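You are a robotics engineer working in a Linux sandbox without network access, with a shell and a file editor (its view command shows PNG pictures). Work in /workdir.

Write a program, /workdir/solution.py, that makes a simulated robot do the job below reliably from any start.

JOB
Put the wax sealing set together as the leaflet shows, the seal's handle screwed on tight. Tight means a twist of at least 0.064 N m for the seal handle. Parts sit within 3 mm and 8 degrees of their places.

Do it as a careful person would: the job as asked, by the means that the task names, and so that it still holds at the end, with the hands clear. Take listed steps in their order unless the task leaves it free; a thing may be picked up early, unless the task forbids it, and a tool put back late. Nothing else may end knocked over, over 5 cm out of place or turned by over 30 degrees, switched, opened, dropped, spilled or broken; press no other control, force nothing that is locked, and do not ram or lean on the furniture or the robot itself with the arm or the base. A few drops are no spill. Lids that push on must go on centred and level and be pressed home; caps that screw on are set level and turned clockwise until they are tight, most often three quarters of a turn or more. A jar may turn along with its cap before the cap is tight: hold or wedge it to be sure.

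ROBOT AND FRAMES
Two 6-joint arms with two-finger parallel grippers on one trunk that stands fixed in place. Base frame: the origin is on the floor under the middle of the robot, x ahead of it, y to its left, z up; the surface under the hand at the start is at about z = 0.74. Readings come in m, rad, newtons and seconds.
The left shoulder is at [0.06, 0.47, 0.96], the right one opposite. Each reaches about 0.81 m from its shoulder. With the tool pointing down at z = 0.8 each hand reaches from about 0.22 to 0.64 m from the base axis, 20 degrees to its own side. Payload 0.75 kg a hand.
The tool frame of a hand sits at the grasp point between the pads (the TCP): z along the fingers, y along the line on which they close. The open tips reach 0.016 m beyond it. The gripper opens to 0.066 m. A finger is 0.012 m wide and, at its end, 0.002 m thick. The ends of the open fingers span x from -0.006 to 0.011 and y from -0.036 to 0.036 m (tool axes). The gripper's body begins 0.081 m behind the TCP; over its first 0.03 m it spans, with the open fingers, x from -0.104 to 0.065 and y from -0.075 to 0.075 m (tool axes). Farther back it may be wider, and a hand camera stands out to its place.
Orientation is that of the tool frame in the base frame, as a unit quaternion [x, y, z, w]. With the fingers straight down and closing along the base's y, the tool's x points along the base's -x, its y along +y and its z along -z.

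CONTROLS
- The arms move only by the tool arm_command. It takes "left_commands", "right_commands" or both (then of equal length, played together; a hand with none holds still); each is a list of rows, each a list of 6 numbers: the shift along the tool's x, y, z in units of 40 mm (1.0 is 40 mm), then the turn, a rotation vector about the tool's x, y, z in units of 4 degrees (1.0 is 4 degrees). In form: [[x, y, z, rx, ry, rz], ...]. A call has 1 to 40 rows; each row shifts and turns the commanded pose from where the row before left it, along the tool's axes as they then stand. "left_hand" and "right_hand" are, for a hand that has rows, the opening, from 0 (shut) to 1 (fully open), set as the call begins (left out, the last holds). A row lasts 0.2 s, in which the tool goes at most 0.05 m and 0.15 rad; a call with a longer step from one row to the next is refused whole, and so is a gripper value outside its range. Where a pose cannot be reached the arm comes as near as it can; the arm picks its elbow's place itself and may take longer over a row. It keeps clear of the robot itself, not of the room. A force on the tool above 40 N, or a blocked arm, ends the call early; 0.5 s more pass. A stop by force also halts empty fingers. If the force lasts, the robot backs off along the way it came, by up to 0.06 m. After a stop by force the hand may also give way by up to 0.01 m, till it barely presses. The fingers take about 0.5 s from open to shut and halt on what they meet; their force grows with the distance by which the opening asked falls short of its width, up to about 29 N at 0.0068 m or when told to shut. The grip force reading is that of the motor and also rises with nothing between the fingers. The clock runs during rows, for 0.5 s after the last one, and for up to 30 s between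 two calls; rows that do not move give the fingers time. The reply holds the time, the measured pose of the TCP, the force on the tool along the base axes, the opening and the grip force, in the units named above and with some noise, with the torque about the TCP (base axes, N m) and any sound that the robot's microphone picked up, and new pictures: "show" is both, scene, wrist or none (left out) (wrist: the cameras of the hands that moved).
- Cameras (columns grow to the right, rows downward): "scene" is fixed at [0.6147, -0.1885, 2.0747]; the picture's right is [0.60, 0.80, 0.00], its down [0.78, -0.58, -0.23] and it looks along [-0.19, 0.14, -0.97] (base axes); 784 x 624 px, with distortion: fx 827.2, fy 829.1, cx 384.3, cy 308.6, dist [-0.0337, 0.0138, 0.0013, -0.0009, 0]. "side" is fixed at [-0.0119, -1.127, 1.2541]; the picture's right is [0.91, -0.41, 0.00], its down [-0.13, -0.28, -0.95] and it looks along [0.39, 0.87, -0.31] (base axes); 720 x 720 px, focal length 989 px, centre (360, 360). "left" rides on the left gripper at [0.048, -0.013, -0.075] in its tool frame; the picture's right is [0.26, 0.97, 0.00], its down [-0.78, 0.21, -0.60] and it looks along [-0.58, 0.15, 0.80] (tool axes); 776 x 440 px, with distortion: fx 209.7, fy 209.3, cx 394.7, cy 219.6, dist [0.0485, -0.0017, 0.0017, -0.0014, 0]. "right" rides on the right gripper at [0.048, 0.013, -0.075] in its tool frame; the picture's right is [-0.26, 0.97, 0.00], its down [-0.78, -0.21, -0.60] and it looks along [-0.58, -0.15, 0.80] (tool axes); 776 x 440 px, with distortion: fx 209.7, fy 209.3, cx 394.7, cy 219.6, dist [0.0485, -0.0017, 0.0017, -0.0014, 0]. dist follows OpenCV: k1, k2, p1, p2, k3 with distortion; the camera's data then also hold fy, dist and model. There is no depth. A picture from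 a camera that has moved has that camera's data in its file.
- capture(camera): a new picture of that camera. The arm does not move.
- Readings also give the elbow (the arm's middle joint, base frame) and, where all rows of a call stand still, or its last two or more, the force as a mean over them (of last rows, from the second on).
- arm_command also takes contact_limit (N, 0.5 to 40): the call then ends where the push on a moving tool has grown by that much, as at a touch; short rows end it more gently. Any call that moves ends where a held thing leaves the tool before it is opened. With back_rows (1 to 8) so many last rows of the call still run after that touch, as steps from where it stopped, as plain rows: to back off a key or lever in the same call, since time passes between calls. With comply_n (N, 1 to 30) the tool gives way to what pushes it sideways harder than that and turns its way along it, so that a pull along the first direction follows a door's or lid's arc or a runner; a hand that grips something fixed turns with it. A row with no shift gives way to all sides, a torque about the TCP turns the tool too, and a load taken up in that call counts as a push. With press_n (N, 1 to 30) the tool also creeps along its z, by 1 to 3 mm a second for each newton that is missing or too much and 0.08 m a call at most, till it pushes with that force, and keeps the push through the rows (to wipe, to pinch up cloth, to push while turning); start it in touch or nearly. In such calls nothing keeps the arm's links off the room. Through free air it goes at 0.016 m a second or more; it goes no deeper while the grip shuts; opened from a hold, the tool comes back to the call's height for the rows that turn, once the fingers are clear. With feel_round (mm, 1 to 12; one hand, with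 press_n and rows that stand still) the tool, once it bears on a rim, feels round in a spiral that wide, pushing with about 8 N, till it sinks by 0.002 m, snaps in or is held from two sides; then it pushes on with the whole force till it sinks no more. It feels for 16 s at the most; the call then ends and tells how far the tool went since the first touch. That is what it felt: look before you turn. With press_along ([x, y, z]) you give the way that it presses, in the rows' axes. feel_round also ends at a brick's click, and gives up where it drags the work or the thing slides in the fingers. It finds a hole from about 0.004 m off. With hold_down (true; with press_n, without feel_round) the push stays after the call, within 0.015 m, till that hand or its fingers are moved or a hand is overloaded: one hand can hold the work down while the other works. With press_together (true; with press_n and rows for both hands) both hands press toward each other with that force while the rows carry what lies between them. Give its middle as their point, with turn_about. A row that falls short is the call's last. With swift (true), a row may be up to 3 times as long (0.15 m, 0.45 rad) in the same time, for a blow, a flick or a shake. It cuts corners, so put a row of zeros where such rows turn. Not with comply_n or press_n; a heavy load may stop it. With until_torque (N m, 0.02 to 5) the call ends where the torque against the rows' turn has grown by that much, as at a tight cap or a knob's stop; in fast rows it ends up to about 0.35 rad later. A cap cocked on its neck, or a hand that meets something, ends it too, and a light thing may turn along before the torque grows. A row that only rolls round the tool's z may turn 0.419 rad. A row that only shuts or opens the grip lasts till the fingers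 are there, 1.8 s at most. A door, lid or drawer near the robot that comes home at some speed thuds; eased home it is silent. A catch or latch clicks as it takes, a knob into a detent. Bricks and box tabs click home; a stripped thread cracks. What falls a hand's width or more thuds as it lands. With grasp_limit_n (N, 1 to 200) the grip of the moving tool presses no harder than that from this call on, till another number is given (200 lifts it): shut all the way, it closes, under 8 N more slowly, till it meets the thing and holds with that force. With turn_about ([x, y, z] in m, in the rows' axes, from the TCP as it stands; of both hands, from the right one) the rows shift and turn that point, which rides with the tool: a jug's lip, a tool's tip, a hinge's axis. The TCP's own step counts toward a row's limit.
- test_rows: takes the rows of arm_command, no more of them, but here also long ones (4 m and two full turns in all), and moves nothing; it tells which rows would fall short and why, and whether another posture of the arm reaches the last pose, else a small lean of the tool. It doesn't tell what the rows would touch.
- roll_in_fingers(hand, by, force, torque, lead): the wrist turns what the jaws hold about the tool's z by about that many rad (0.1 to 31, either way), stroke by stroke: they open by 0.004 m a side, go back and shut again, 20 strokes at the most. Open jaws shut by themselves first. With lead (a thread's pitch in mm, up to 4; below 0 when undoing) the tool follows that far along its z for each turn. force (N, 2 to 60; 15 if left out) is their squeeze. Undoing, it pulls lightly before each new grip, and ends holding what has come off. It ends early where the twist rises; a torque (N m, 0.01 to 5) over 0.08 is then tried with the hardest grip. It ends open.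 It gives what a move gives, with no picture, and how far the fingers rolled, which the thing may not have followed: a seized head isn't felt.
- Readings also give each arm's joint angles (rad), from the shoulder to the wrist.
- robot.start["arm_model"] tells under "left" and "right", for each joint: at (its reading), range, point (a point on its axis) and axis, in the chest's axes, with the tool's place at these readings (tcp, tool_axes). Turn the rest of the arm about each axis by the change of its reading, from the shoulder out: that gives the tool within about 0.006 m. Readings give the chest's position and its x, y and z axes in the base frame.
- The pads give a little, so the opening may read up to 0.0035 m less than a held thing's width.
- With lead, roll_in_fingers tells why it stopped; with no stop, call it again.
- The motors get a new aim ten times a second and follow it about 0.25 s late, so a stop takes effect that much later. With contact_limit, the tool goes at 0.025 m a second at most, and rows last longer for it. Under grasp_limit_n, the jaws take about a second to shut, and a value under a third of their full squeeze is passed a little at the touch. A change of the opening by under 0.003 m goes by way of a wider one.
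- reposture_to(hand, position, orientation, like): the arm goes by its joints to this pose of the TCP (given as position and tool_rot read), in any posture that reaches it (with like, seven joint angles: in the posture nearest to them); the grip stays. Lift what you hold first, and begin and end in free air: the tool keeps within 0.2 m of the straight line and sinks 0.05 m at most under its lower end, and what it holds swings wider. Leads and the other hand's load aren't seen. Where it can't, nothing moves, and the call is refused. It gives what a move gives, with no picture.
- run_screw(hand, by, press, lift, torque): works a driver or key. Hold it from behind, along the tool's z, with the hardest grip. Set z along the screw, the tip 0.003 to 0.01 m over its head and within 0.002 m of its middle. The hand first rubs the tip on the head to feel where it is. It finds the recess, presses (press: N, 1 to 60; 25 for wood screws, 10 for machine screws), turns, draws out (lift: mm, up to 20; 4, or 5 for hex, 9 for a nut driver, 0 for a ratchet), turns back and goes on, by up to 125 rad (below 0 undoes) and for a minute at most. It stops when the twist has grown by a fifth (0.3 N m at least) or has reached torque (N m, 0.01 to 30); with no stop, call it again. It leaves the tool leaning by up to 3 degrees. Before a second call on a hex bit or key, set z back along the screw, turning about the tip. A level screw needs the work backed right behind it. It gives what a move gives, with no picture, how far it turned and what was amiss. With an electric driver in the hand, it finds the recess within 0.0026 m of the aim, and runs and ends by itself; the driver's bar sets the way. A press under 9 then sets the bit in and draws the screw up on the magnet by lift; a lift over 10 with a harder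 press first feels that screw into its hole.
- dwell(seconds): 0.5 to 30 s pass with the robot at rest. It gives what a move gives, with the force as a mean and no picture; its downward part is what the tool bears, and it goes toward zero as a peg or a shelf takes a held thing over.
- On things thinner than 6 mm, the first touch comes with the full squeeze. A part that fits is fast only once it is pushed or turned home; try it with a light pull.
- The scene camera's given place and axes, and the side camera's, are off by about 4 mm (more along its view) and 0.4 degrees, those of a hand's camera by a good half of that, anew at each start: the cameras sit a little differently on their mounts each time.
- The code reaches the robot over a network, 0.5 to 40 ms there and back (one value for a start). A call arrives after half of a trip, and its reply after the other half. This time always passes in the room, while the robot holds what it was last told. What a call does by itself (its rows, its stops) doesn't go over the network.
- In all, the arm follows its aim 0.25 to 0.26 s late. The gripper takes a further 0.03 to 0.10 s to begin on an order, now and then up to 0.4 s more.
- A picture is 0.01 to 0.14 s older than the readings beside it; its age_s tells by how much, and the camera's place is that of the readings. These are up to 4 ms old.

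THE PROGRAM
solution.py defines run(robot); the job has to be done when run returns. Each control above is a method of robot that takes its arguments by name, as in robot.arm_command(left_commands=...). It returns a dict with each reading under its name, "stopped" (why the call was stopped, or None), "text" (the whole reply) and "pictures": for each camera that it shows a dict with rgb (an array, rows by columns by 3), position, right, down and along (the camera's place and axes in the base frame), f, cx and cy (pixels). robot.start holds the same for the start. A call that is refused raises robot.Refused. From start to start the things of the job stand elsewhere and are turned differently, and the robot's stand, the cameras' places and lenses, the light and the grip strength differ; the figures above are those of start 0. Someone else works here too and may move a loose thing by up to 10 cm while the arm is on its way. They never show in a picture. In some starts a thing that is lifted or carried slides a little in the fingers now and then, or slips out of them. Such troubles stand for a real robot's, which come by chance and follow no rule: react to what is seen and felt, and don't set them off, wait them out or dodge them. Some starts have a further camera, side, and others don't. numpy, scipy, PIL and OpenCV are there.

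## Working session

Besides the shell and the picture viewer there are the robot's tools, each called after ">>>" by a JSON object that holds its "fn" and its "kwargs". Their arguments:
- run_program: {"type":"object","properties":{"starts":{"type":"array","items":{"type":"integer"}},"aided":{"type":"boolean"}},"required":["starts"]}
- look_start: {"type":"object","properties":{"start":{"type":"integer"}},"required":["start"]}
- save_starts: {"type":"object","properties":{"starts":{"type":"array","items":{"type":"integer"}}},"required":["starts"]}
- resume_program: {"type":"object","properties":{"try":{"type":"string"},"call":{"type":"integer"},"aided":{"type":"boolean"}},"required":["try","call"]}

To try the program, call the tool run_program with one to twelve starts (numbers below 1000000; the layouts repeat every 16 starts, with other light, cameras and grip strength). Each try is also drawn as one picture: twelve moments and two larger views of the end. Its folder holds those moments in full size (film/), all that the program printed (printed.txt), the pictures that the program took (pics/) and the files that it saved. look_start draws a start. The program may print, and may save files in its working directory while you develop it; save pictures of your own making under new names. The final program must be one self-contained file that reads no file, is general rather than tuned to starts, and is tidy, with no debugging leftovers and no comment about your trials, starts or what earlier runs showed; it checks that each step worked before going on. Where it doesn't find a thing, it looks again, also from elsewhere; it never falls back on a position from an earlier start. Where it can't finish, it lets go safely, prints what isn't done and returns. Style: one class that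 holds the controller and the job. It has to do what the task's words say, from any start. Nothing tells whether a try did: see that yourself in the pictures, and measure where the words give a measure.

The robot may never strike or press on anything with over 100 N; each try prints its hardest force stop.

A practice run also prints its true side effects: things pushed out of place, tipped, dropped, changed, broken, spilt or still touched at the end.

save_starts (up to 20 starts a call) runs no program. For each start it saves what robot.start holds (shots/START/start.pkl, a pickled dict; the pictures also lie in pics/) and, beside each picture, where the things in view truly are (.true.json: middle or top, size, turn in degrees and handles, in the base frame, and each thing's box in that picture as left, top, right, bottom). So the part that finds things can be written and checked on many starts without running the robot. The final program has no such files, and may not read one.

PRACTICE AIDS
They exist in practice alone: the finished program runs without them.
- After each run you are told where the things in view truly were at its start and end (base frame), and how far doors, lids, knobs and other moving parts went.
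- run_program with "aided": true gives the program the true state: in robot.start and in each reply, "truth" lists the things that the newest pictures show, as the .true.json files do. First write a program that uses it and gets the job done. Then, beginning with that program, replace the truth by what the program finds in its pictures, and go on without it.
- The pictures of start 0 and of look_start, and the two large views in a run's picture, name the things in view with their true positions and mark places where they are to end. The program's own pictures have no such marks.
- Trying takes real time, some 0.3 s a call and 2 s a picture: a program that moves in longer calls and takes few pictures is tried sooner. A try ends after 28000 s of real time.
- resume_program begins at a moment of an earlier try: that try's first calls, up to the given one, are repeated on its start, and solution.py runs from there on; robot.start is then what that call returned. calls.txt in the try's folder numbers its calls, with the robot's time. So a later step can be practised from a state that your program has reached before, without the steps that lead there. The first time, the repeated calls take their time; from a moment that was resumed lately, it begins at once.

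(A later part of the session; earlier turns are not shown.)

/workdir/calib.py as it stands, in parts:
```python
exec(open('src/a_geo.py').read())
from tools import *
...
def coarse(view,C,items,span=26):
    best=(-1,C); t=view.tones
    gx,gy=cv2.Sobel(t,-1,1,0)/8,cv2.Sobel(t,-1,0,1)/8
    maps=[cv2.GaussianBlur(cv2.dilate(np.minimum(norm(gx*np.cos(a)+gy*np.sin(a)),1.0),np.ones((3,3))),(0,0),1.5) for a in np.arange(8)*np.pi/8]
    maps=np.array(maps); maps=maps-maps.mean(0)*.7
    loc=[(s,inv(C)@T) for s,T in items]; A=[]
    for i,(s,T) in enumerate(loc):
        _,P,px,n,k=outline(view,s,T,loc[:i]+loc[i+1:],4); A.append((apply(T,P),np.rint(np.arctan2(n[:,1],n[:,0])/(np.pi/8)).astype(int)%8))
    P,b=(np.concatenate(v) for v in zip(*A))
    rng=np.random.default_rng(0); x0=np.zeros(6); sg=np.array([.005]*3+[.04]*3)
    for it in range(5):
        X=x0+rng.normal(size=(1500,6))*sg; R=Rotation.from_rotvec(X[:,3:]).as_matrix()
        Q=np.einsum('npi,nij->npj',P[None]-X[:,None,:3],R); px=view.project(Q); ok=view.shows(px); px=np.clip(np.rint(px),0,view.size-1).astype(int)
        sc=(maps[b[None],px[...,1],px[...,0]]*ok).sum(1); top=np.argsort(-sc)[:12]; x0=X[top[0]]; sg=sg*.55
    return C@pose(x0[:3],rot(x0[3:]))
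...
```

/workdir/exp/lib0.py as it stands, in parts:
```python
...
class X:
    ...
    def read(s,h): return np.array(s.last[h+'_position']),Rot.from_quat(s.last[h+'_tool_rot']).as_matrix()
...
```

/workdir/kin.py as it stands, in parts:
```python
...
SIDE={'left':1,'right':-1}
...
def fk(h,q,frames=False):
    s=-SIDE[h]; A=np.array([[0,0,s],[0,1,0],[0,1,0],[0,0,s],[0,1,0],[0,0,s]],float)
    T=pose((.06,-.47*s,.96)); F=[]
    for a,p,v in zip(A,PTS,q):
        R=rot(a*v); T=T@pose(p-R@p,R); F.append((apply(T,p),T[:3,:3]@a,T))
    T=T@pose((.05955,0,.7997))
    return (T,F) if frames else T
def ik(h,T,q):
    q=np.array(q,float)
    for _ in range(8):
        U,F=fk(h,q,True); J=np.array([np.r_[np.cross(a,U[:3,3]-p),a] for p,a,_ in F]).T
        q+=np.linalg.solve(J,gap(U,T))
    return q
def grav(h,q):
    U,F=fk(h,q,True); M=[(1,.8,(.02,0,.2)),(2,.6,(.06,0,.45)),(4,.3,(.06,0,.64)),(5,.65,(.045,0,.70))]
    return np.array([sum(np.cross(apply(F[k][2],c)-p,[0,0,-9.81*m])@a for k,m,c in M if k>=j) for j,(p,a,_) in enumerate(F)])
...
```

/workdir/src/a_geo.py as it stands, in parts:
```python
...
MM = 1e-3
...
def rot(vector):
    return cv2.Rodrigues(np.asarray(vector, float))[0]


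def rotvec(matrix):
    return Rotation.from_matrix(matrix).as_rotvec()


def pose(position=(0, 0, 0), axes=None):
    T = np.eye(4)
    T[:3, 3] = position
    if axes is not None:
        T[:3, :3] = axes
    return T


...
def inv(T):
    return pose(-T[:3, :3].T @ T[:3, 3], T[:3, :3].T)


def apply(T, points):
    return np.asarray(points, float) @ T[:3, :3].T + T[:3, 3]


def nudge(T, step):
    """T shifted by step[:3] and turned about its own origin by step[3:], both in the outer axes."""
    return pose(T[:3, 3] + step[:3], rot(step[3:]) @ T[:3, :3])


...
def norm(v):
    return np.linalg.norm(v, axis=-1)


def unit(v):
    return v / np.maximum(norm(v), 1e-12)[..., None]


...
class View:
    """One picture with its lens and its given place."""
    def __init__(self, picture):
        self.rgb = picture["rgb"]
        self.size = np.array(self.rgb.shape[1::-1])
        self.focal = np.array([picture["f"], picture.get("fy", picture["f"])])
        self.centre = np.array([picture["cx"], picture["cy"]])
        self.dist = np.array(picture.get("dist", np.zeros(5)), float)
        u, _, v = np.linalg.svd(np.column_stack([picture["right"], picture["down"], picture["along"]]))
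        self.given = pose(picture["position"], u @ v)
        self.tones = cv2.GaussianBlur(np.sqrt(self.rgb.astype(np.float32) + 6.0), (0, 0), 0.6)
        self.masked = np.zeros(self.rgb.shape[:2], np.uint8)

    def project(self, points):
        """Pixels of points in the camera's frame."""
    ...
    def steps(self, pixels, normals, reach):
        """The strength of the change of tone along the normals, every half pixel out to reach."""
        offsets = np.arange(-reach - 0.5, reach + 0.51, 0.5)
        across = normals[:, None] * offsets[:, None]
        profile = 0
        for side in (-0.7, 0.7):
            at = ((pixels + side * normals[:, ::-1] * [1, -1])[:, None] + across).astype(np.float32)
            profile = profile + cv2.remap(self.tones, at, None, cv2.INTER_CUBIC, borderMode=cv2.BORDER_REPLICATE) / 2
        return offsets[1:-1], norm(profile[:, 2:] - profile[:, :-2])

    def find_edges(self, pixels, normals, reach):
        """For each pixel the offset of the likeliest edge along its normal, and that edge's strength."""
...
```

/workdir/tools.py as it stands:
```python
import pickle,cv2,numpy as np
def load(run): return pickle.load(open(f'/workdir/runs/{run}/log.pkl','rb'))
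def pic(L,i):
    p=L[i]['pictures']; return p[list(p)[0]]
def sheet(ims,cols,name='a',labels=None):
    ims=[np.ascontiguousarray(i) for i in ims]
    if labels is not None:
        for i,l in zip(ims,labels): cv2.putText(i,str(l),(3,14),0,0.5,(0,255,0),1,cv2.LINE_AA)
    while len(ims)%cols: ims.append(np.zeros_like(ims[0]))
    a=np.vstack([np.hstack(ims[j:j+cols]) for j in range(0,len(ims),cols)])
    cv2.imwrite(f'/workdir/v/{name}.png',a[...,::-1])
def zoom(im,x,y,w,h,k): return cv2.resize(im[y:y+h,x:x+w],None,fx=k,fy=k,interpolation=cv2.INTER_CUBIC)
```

View /workdir/v/a.png

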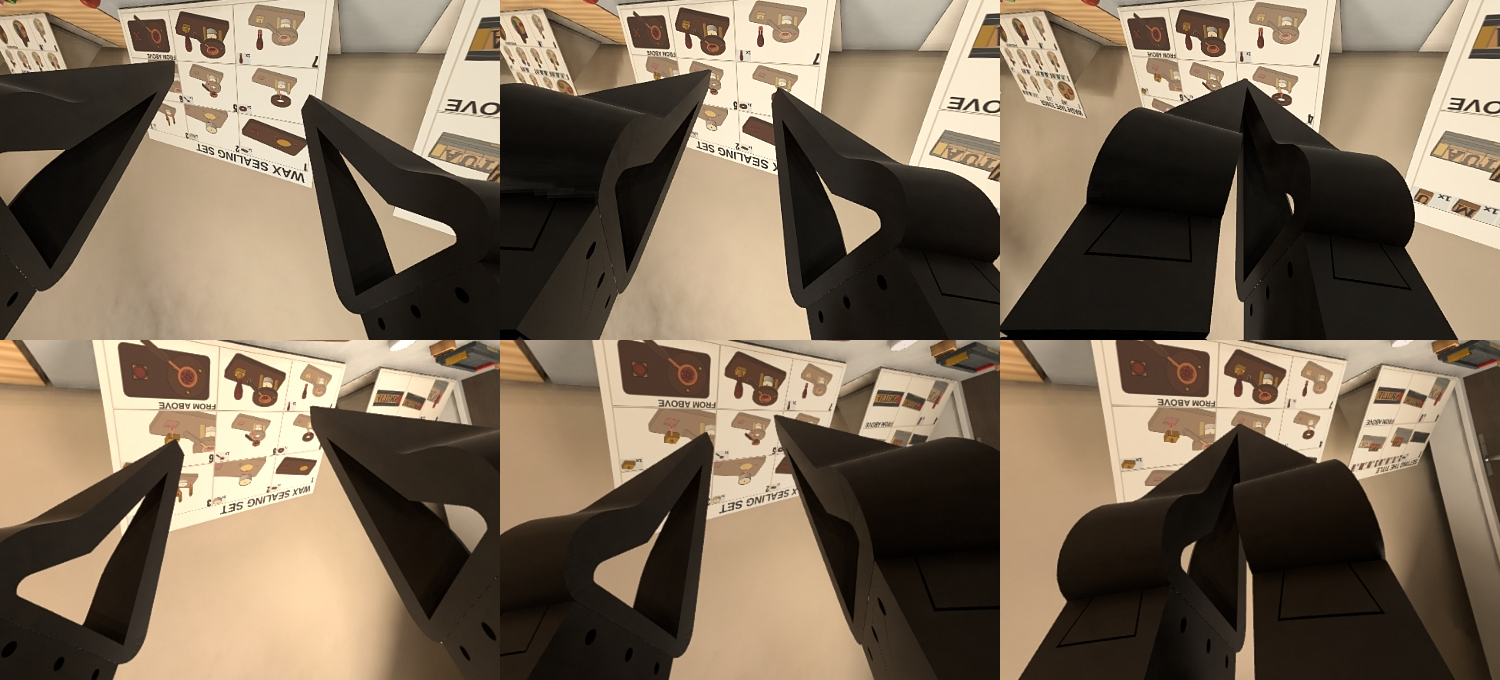

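View /workdir/v/b.png

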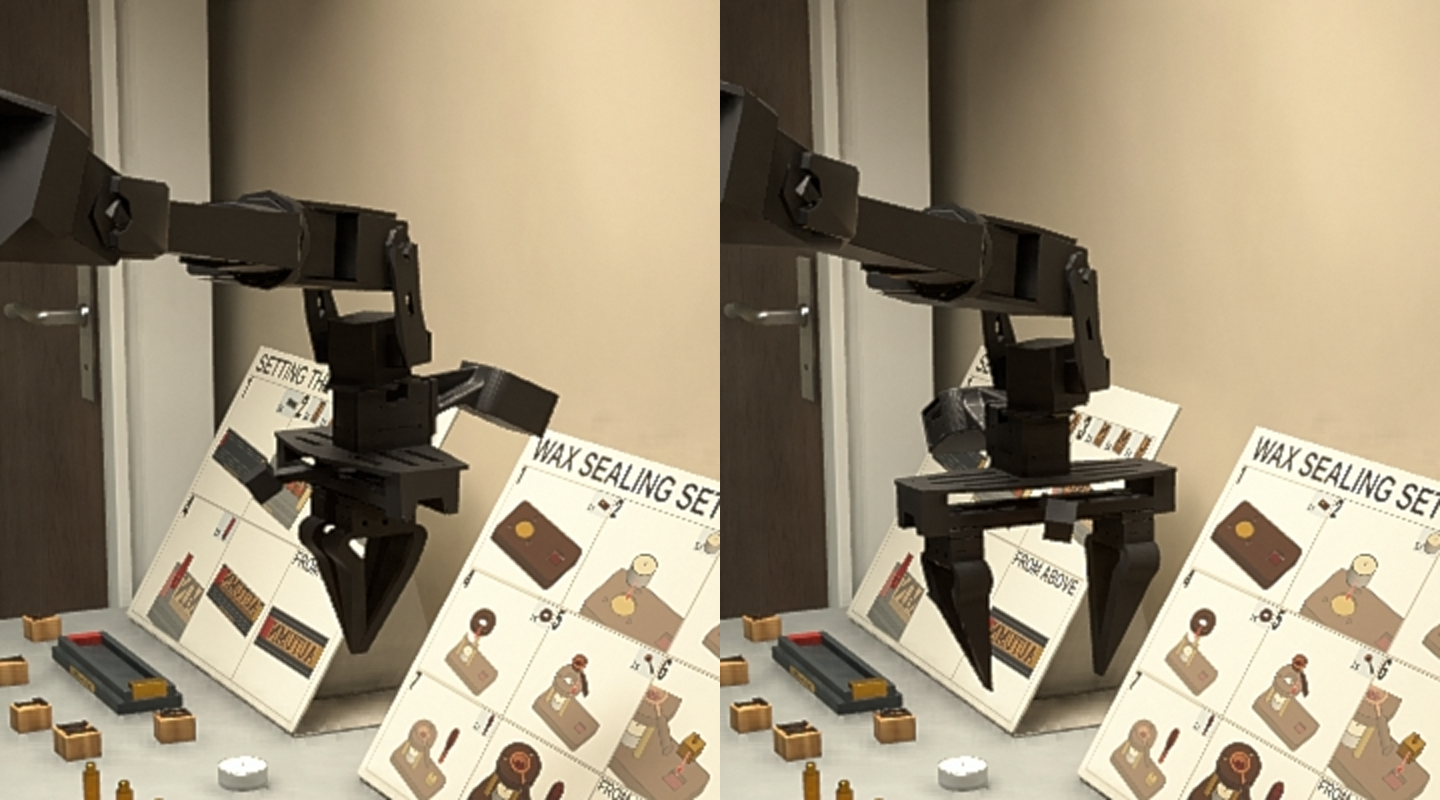

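```bash
cd /workdir; export OMP_NUM_THREADS=1 OPENBLAS_NUM_THREADS=1; cat > f0.py <<'E'
from kin import *
ims=[]
for s in range(16):
    d=pickle.load(open(f'shots/{s}/start.pkl','rb')); o=[]
    for h in SIDE:
        Tr=pose(d[h+'_position'],Rotation.from_quat(d[h+'_tool_rot']).as_matrix()); v=View(d['pictures'][h]); M=inv(Tr)@v.given
        o+=[(M[:3,3]*1e3).round(1),np.degrees(rotvec(M[:3,:3])).round(2),d[h+'_grip_width']]
    print(s,*o,v.focal,v.centre,v.dist[:2],d['pictures']['left']['cx'])
    if s<12: ims.append(zoom(d['pictures']['left']['rgb'],290,145,190,80,2))
sheet(ims,4)
E
python3 f0.py
```

```text
0 [ 48.  -12.8 -75.2] [-31.22 -23.98  72.33] 0.0661 [ 47.1  12.5 -75.5] [-25.73 -33.39 100.7 ] 0.0661 [209.7 209.3] [394.7 219.6] [ 0.049 -0.002] 394.7
1 [ 47.9 -12.3 -75. ] [-31.14 -24.01  72.39] 0.0658 [ 47.2  12.6 -75.2] [-25.5  -33.39 100.77] 0.0659 [209.7 209.3] [394.7 219.6] [ 0.049 -0.002] 394.7
2 [ 47.3 -12.8 -75.3] [-31.08 -23.96  72.29] 0.0659 [ 47.7  13.3 -75.3] [-25.59 -33.34 100.66] 0.066 [209.7 209.3] [394.7 219.6] [ 0.049 -0.002] 394.7
3 [ 47.7 -12.  -75.2] [-31.17 -24.05  72.3 ] 0.0659 [ 47.7  11.8 -75.4] [-25.78 -33.46 100.77] 0.0657 [209.7 209.3] [394.7 219.6] [ 0.049 -0.002] 394.7
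4 [ 49.6 -12.8 -74. ] [-31.06 -24.    72.43] 0.0659 [ 47.   12.5 -75.3] [-25.69 -33.37 100.85] 0.0658 [209.7 209.3] [394.7 219.6] [ 0.049 -0.002] 394.7
5 [ 47.4 -12.3 -75.3] [-31.02 -24.02  72.45] 0.0659 [ 48.6  12.5 -75.3] [-25.71 -33.49 100.82] 0.0659 [209.7 209.3] [394.7 219.6] [ 0.049 -0.002] 394.7
6 [ 47.7 -12.4 -75. ] [-31.08 -23.89  72.41] 0.0661 [ 47.6  12.3 -75.7] [-25.63 -33.39 100.84] 0.0664 [209.7 209.3] [394.7 219.6] [ 0.049 -0.002] 394.7
7 [ 47.9 -12.3 -75.1] [-31.21 -24.07  72.5 ] 0.0661 [ 48.   12.5 -75.1] [-25.62 -33.46 100.84] 0.066 [209.7 209.3] [394.7 219.6] [ 0.049 -0.002] 394.7
8 [ 47.6 -12.6 -75.4] [-31.11 -23.83  72.54] 0.0661 [ 47.6  11.8 -75.5] [-25.58 -33.26 100.83] 0.0659 [209.7 209.3] [394.7 219.6] [ 0.049 -0.002] 394.7
9 [ 47.6 -12.4 -75. ] [-31.36 -23.89  72.57] 0.0658 [ 48.   12.4 -75.4] [-25.76 -33.39 100.85] 0.066 [209.7 209.3] [394.7 219.6] [ 0.049 -0.002] 394.7
10 [ 48.1 -12.5 -75. ] [-31.13 -23.87  72.47] 0.0656 [ 47.2  12.5 -75.3] [-25.65 -33.27 100.87] 0.0658 [209.7 209.3] [394.7 219.6] [ 0.049 -0.002] 394.7
11 [ 47.7 -12.8 -75. ] [-31.26 -24.    72.4 ] 0.0661 [ 48.3  13.1 -75.3] [-25.75 -33.38 100.76] 0.0663 [209.7 209.3] [394.7 219.6] [ 0.049 -0.002] 394.7
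12 [ 47.9 -13.1 -75.2] [-31.14 -23.93  72.4 ] 0.066 [ 47.4  13.5 -75.5] [-25.58 -33.27 100.86] 0.0659 [209.7 209.3] [394.7 219.6] [ 0.049 -0.002] 394.7
13 [ 47.9 -12.9 -75.4] [-31.11 -23.93  72.44] 0.0659 [ 46.7  12.5 -75.8] [-25.46 -33.4  100.81] 0.066 [209.7 209.3] [394.7 219.6] [ 0.049 -0.002] 394.7
14 [ 47.9 -12.5 -75.1] [-31.16 -23.96  72.48] 0.0659 [ 46.7  12.5 -75.8] [-25.63 -33.33 100.81] 0.0659 [209.7 209.3] [394.7 219.6] [ 0.049 -0.002] 394.7
15 [ 47.9 -13.1 -75.1] [-31.26 -23.93  72.39] 0.0661 [ 47.1  13.2 -75.7] [-25.81 -33.43 100.73] 0.0662 [209.7 209.3] [394.7 219.6] [ 0.049 -0.002] 394.7
```

View /workdir/v/a.png

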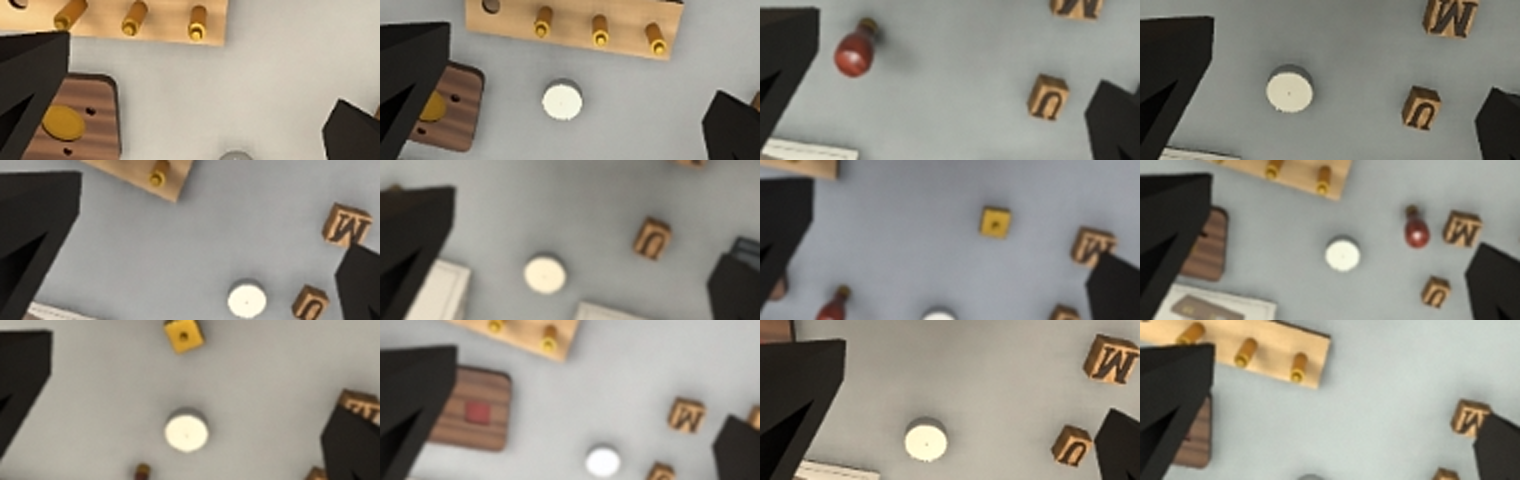

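```bash
cd /workdir; python3 -c "
from tools import *
L=load('004_start0'); idx=[i for i,d in enumerate(L) if d['tag']=='fing']
print(idx,[L[i]['left_grip_width' if k<7 else 'right_grip_width'] for k,i in enumerate(idx)])
ims=[]
for i in (0,2,3,5):
    a=(np.clip(pic(L,idx[i])['rgb']/70.,0,1)**.8*255).astype(np.uint8)[140:440,190:590]
    a=cv2.resize(a,None,fx=2,fy=2,interpolation=cv2.INTER_CUBIC)
    for x in range(200,590,50): cv2.putText(a,str(x),((x-190)*2,12),0,.4,(255,0,0)); a[:,(x-190)*2][::8]=(255,0,0)
    for y in range(150,440,50): cv2.putText(a,str(y),(0,(y-140)*2),0,.4,(255,0,0)); a[(y-140)*2][::8]=(255,0,0)
    ims.append(a)
sheet(ims,2)
"
```

```text
[4, 5, 6, 7, 8, 9, 10, 41, 42, 43, 44, 45, 46, 47] [0.0661, 0.05, 0.0329, 0.0161, 0.0057, 0.0, 0.066, 0.0661, 0.0502, 0.0331, 0.0171, 0.0061, 0.0, 0.0663]
```

View /workdir/v/a.png

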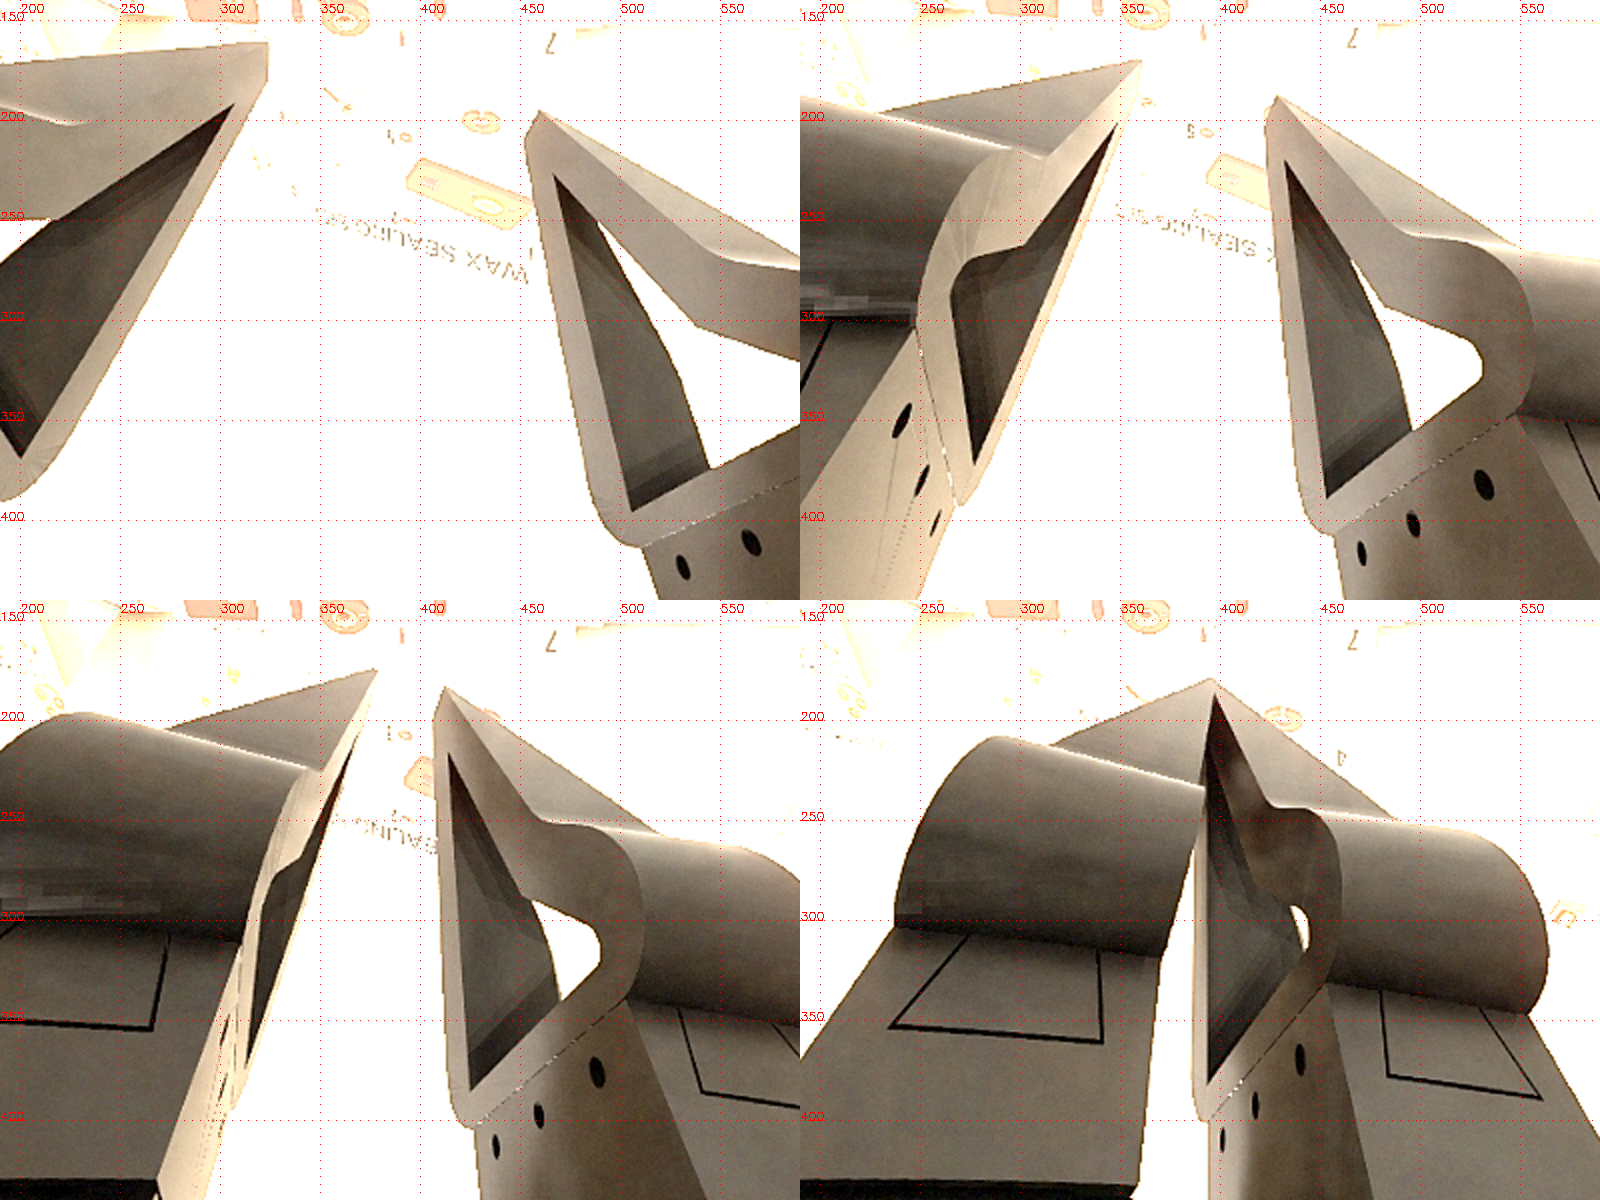

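```bash
cd /workdir; export OMP_NUM_THREADS=1 OPENBLAS_NUM_THREADS=1; cat > f1.py <<'E'
from kin import *
d=pickle.load(open('shots/0/start.pkl','rb')); v=View(d['pictures']['left'])
M=pose(np.array([47.7,-12.6,-75.2])*MM,rot([-0.54357,-0.41888,1.2640]))
def tri(obs):
    f=lambda P:np.concatenate([v.project(apply(inv(M),(np.array([P[0],s*(P[1]+w/2),P[2]]))*MM))-u for s,w,u in obs])
    r=least_squares(f,[0,0,0]); return r.x.round(1),np.abs(r.fun).max().round(1)
for n,o in dict(Atip=[(-1,66.1,(323.5,161)),(-1,32.9,(360,170)),(-1,16.1,(378,174))],Btip=[(1,66.1,(459.5,195)),(1,32.9,(428,188)),(1,16.1,(412,183))],
  tip=[(-1,66.1,(323.5,161)),(1,66.1,(459.5,195))],tip2=[(-1,66.1,(323.5,179)),(1,66.1,(452,211))],
  Aapex=[(-1,66.1,(307,191)),(-1,32.9,(349,201))],Bapex=[(1,66.1,(467,227)),(1,32.9,(432,219)),(1,16.1,(414,216))],
  Abase=[(-1,66.1,(200,369)),(-1,32.9,(277,373))],Bbase=[(1,66.1,(506,396)),(1,32.9,(453,389)),(1,16.1,(425,386))],
  strut=[(-1,66.1,(216,372)),(1,66.1,(486,395))],Bknee=[(1,66.1,(548,267)),(1,32.9,(494,255)),(1,16.1,(459,249))],
  Bbaseout=[(1,32.9,(549,346)),(1,16.1,(504,338)),(1,0,(452,330))],Abaseout=[(-1,16.1,(310,310)),(-1,0,(371,319))],Abaseout2=[(-1,0,(238,303)),(1,0,(554,346))],
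  kneeout=[(-1,0,(317,212)),(1,0,(488,250))]).items(): print(n,*tri(o))
E
python3 f1.py
```

```text
Atip [ 5.   1.5 17.4] 0.3
Btip [ 4.8 -0.7 16.8] 0.5
tip [ 0.9  3.5 25.5] 0.4
tip2 [-7.6  2.3 22.5] 1.2
Aapex [-1.   2.7 -1.1] 0.4
Bapex [-1.3  1.  -1. ] 0.5
Abase [-20.9   8.3 -54.3] 0.1
Bbase [-20.9   6.3 -54.5] 0.3
strut [-37.6  10.9 -49.9] 0.5
Bknee [ 15.7   5.  -37.1] 2.8
Bbaseout [ 18.6   4.2 -59.4] 2.3
Abaseout [ 19.7   8.5 -60. ] 0.7
Abaseout2 [ 12.9  27.9 -56.3] 0.5
kneeout [ 13.8  23.6 -32.3] 1.5
```

```bash
cd /workdir; export OMP_NUM_THREADS=1 OPENBLAS_NUM_THREADS=1; python3 - <<'E'
s=open('src/a_geo.py').read()
s=s.replace("cv2.GaussianBlur(np.sqrt(self.rgb.astype(np.float32) + 6.0), (0, 0), 0.6)","cv2.GaussianBlur(self.rgb.astype(np.float32), (0, 0), 0.6)")
s=s.replace("        return offsets[1:-1], norm(profile[:, 2:] - profile[:, :-2])","        scale = 2 * np.sqrt(np.maximum(profile.mean(1, keepdims=True), 0) + 8)\n        return offsets[1:-1], norm((profile[:, 2:] - profile[:, :-2]) / scale)")
open('src/a_geo.py','w').write(s)
s=open('calib.py').read().replace("t=view.tones","t=np.sqrt(view.tones+6)"); open('calib.py','w').write(s)
E
cat > f2.py <<'E'
from kin import *
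M0={'left':pose(np.array([47.7,-12.6,-75.2])*MM,rot(np.radians([-31.15,-23.96,72.42]))),'right':pose(np.array([47.7,12.6,-75.2])*MM,rot(np.radians([-25.65,-33.38,100.8])))}
D=[]
for s in range(16):
    d=pickle.load(open(f'shots/{s}/start.pkl','rb'))
    for h in SIDE: D.append(((s,h),View(d['pictures'][h]),.066))
for s in(0,7,10):
    for d in load(f'004_start{s}'):
        if d['tag']=='fing':
            h=list(d['pictures'])[0]; w=d[h+'_grip_width']
            if w>.03: D.append(((s,h),View(d['pictures'][h]),round(w/.0165)*.0165))
keys=sorted({d[0] for d in D}); off={k:np.zeros(6) for k in keys}
g=np.array([5,1.5,16.5, 14,22,-32, -5.5,.5,16, -30,7,-52, 5,.5,16.5])
def pts(g,w):
    V=g.reshape(-1,3); P=[];T=[]
    for a,b,t in((V[0],V[1],np.linspace(.03,.6,18)),(V[2],V[3],np.linspace(.04,.8,24)),(V[4],V[2],np.linspace(.25,.75,4))):
        for s in(-1,1):
            Q=(a+t[:,None]*(b-a))*MM; Q[:,1]=s*(Q[:,1]+w/2); P.append(Q); T.append(np.tile(unit((b-a)*[1,s,1]),(len(t),1)))
    return np.concatenate(P),np.concatenate(T)
def pj(v,k,o,P): return v.project(apply(inv(nudge(M0[k[1]],o)),P))
def fitone(v,k,w,o,reaches):
    P,T=pts(g,w)
    for reach in reaches:
        px=pj(v,k,o,P); N=unit(pj(v,k,o,P+T*1e-4)-px)[:,::-1]*[1,-1]; e,st=v.find_edges(px,N,reach); U=px+N*e[:,None]
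        o=least_squares(lambda x:np.r_[((pj(v,k,x,P)-U)*N).sum(1)*(st>.5),x/([.005]*3+[.005]*3)],o,loss='cauchy',f_scale=reach/5,x_scale=.001).x
    return o,np.mean((np.abs(e)<1)*(st>.5))
for k,v,w in D[:32]:
    P,T=pts(g,w); best=-1; gr=v.tones.max(2); dark=cv2.GaussianBlur(np.float32(gr<55),(0,0),1.5); m=np.hypot(cv2.Sobel(dark,-1,1,0),cv2.Sobel(dark,-1,0,1))
    X=np.random.default_rng(0).normal(size=(3000,3))*.0028
    px=np.rint(v.project((P[None]-X[:,None]-M0[k[1]][:3,3])@M0[k[1]][:3,:3])).astype(int).clip(0,v.size-1)
    o=np.r_[X[m[px[...,1],px[...,0]].sum(1).argmax()],0,0,0]; off[k],q=fitone(v,k,w,o,(5,3))
for reach in(6,5,4,3,2,2,2):
    n=15+6*len(keys); H=np.zeros((n,n)); b=np.zeros(n); Q={}
    for k,v,w in D:
        o=off[k]; P,T=pts(g,w); px=pj(v,k,o,P); N=unit(pj(v,k,o,P+T*1e-4)-px)[:,::-1]*[1,-1]; e,st=v.find_edges(px,N,reach); wt=(st>.5)/(1+(e/(reach/5))**2)**2
        J=[((pj(v,k,o,pts(g+x,w)[0])-px)*N).sum(1)/1e-3 for x in np.eye(15)*1e-3]+[((pj(v,k,o+x,P)-px)*N).sum(1)/1e-6 for x in np.eye(6)*1e-6]
        J=np.array(J).T; i=15+6*keys.index(k); idx=list(range(15))+list(range(i,i+6)); H[np.ix_(idx,idx)]+=J.T@(J*wt[:,None]); b[idx]+=J.T@(wt*e); Q.setdefault(k,[]).append(np.mean((np.abs(e)<.5)*(st>.5)))
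    sg=np.array([.0025]*3+[.004]*3)
    for j,k in enumerate(keys): i=15+6*j; H[i:i+6,i:i+6]+=np.diag(1/sg**2); b[i:i+6]-=off[k]/sg**2
    H[:15,:15]+=np.diag([1,1,1e4,.3,.3,1e4,1,1,1,.3,.3,1e4,1e4,1,1])
    x=np.linalg.solve(H,b); g=g+x[:15]
    for j,k in enumerate(keys): off[k]=off[k]+x[15+6*j:21+6*j]
print(g.reshape(-1,3).round(2))
for k in keys:
    if k[0] in(0,7,10,2,5,6): print(k,(off[k][:3]*1e3).round(1),np.degrees(off[k][3:]).round(2),np.round(Q[k],2))
O=np.array(list(off.values())); print(O.mean(0)*1e3,O.std(0)*1e3,np.round([Q[k][0] for k in keys],2))
HULL=[[(5,0,17),(5,2.5,17),(-6,0,16.5),(-6,2.5,16.5),(15,4,-34),(15,24,-34),(-24,5,-34),(-24,24,-34)],
 [(15,4,-34),(15,24,-34),(-24,5,-34),(-24,24,-34),(20,5,-40),(20,27,-40),(22,6,-50),(22,28,-50),(20,6,-70),(20,30,-70),(-32,6,-55),(-32,28,-55),(-25,7,-70),(-25,30,-70)]]
ims=[]; L=load('004_start0')
for i in(4,6,7,45):
    h=list(L[i]['pictures'])[0]; v=View(L[i]['pictures'][h]); w=L[i][h+'_grip_width']; im=v.rgb.copy(); k=(0,h)
    for s in(-1,1):
        for Hh in HULL:
            Q=np.array(Hh)*MM; Q[:,1]=s*(Q[:,1]+w/2); cv2.polylines(im,[cv2.convexHull(np.int32(pj(v,k,off[k],Q)))],True,(0,255,0))
    for p in pj(v,k,off[k],pts(g,w)[0]): cv2.circle(im,tuple(np.int32(p*16)),16,(255,0,0),-1,cv2.LINE_AA,4)
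    ims.append(im)
sheet(ims,2)
E
time python3 f2.py
```

```text
[[  7.65   2.6   16.5 ]
 [ 17.6   22.97 -32.  ]
 [ -2.     0.06  16.63]
 [-26.57   6.77 -52.  ]
 [  5.     0.09  16.64]]
(0, 'left') [ 2.9  0.9 -1.2] [ 0.04  0.   -0.15] [0.98 0.99 0.63 0.97 0.99]
(0, 'right') [3.7 2.1 0.6] [0.05 0.18 0.16] [0.95 0.97 0.71 0.95 1.  ]
(2, 'left') [-2.5  2.9  0.1] [-0.13 -0.01  0.12] [0.95]
(2, 'right') [ 1.6  2.6 -2. ] [-0.04  0.02 -0.01] [1.]
(5, 'left') [ 1.8 -0.1 -2. ] [-0.15 -0.01  0.15] [0.95]
(5, 'right') [-0.6 -0.7  2.8] [-0.05  0.02 -0.07] [0.97]
(6, 'left') [-1.7  3.   3.9] [-0.12  0.08  0.01] [0.97]
(6, 'right') [-0.6  1.1 -1.4] [-0.08 -0.02  0.01] [0.95]
(7, 'left') [-0.5  0.9 -3.4] [-0.15  0.01  0.01] [0.95 0.96 0.52 0.97 1.  ]
(7, 'right') [-2.6 -0.4  3.9] [-0.13 -0.14  0.19] [0.99 0.98 0.49 0.99 0.98]
(10, 'left') [ 0.4 -2.1 -3.4] [-0.03 -0.04 -0.17] [0.95 0.99 0.7  0.96 0.98]
(10, 'right') [-1.8  3.6  2. ] [ 0.08  0.1  -0.28] [0.97 0.98 0.68 0.96 1.  ]
[-0.006  0.676  0.015 -0.821  0.001 -0.256] [1.895 1.602 2.237 1.303 0.952 2.133] [0.98 0.95 0.98 0.96 0.95 1.   0.97 0.97 0.97 0.95 0.95 0.97 0.97 0.95 0.95 0.99 0.96 1.   0.93 0.93 0.95 0.97 0.93 0.96 0.96 0.99 0.96 0.98 0.99 0.98 0.99
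 0.95]
real	0m22.978s
user	0m10.878s
sys	0m11.471s
```

View /workdir/v/a.png

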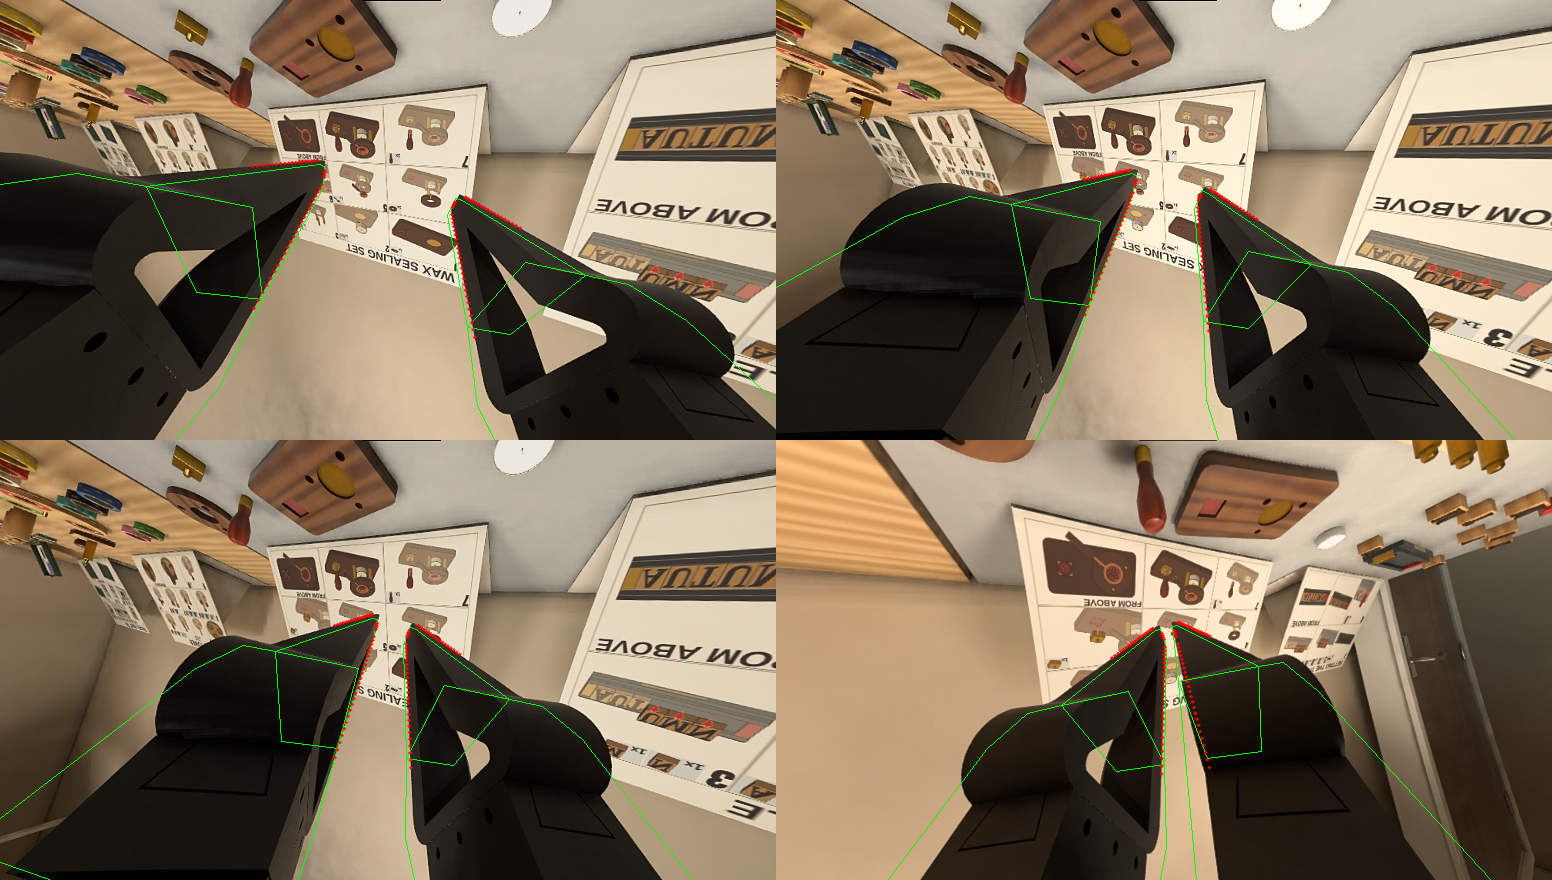

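```bash
cd /workdir; export OMP_NUM_THREADS=1 OPENBLAS_NUM_THREADS=1; cat > k1.py <<'E'
from kin import *
np.set_printoptions(precision=2)
for r in ['004_start0','004_start7','004_start10']:
    L=load(r)
    for h in SIDE:
        E=[];Tq=[];S=[];Gv=[];prev=None;N=[];Ms=[]
        for d in L:
            if h+'_position' not in d: continue
            q=np.delete(d[h+'_joint angles'],2); Tr=pose(d[h+'_position'],Rotation.from_quat(d[h+'_tool_rot']).as_matrix())
            if d['tag']=='rnd' and h in d['pictures']:
                qc=ik(h,pose(*d['cmd'][h]),q); U,F=fk(h,q,True); J=np.array([np.r_[np.cross(a,U[:3,3]-p),a] for p,a,_ in F]).T
                E.append(qc-q); Tq.append(J.T@np.r_[d[h+'_mean force'],d[h+'_ft_torque']]); S.append(q-prev); Gv.append(grav(h,q)); N.append(gap(U,Tr)); Ms.append(gap(U@pose(np.array([47.7,-12.6*SIDE[h],-75.2])*MM,rot(np.radians([-31.15,-23.96,72.42] if h=='left' else [-25.65,-33.38,100.8]))),View(d['pictures'][h]).given))
            prev=q
        E,Tq,S,Gv=map(np.array,(E,Tq,S,Gv))
        print(r,h,'read-fk',np.std(N,0)*1e3,'cam-fk',np.std(Ms,0)*1e3,np.mean(Ms,0)*1e3)
        print('  K',np.array([np.polyfit(E[:,j],Tq[:,j],1)[0] for j in range(6)]),'corr',np.array([np.corrcoef(E[:,j],Tq[:,j])[0,1] for j in range(6)]))
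        for s in(1,-1): print('  dir',s,' '.join('%5.1f+-%.1f'%(E[S[:,j]*s>.04,j].mean()*1e3,E[S[:,j]*s>.04,j].std()*1e3) for j in range(6)))
E
python3 k1.py
```

```text
004_start0 left read-fk [0.3  0.19 0.26 1.13 1.25 1.14] cam-fk [0.19 0.19 0.27 0.67 0.8  0.75] [-0.13 -0.22 -0.   -0.39 -1.21  2.04]
  K [ -49.3    16.64 -232.31    2.09   90.57    2.24] corr [-0.42  0.44 -0.82  0.1   0.29  0.35]
  dir 1   3.1+-1.7  10.8+-3.9   8.0+-5.3  -0.5+-7.8   3.0+-4.9   6.7+-4.2
  dir -1  -3.6+-2.7 -25.8+-6.5 -11.2+-5.5  -3.9+-4.7  -4.1+-5.9  -0.3+-7.1
004_start0 right read-fk [0.31 0.23 0.3  1.32 1.21 1.14] cam-fk [0.29 0.18 0.24 0.73 0.99 0.76] [ 0.69  0.27  0.28  1.36 -1.12  1.12]
  K [ -66.23   11.12 -235.47   -2.25   82.56    0.92] corr [-0.5   0.38 -0.75 -0.16  0.29  0.2 ]
  dir 1   2.5+-1.8   7.8+-4.0   4.7+-6.0   7.7+-3.6  -0.2+-5.1   2.5+-4.2
  dir -1  -4.1+-2.9 -26.9+-6.3  -6.1+-6.2  -0.7+-5.3  -5.5+-6.6  -8.2+-6.2
004_start7 left read-fk [0.21 0.29 0.37 1.35 0.98 0.95] cam-fk [0.21 0.28 0.32 0.94 0.67 0.55] [ 0.39  0.26  0.01 -0.94 -0.98  0.04]
  K [ -64.65   10.67 -135.86    2.71   -8.91    2.03] corr [-0.48  0.31 -0.41  0.17 -0.03  0.54]
  dir 1   0.7+-2.3   2.4+-5.7   8.6+-5.4   7.9+-4.4  -2.6+-6.1   4.0+-7.1
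  dir -1  -4.2+-2.3 -28.0+-7.1   3.1+-8.6  -0.3+-4.9  -5.7+-4.6  -5.9+-5.3
004_start7 right read-fk [0.34 0.24 0.45 1.35 1.24 1.28] cam-fk [0.31 0.22 0.36 1.1  0.96 1.  ] [-0.49 -0.14  0.36  1.1  -0.58 -0.91]
  K [ -62.81   18.71 -324.73   -7.08   67.04    0.68] corr [-0.42  0.52 -0.8  -0.32  0.16  0.18]
  dir 1   2.4+-1.3  11.9+-3.4   2.5+-6.7  -1.9+-8.7   2.9+-1.8   1.4+-4.1
  dir -1  -3.3+-3.8 -27.0+-8.6 -10.2+-3.7  -5.5+-4.8  -5.7+-5.4  -2.8+-9.5
004_start10 left read-fk [0.3  0.31 0.42 1.12 1.01 1.28] cam-fk [0.35 0.25 0.39 0.93 0.88 0.91] [-0.19 -0.11 -0.03 -0.32  0.15  0.58]
  K [ -93.84    3.49 -285.79    1.97   13.59    1.95] corr [-0.66  0.11 -0.74  0.14  0.04  0.36]
  dir 1   0.8+-1.6   7.5+-4.2   6.4+-4.1  10.9+-7.7  -0.3+-4.3  -2.3+-8.7
  dir -1  -4.3+-2.4 -25.4+-5.6  -3.4+-2.8   5.7+-4.2  -7.3+-4.1  -7.1+-6.4
004_start10 right read-fk [0.3  0.23 0.39 0.85 0.98 1.22] cam-fk [0.29 0.24 0.37 0.79 0.86 0.78] [0.55 0.13 0.22 1.39 0.42 0.17]
  K [ -20.19   11.57 -277.07    0.2   148.34    0.54] corr [-0.11  0.36 -0.73  0.01  0.4   0.14]
  dir 1   1.3+-1.4   7.5+-3.4   4.7+-6.6   5.7+-6.9   0.6+-3.5   1.4+-5.0
  dir -1  -2.3+-2.5 -29.7+-7.7  -4.7+-5.3   0.6+-4.8  -2.9+-6.3  -6.7+-7.6
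```

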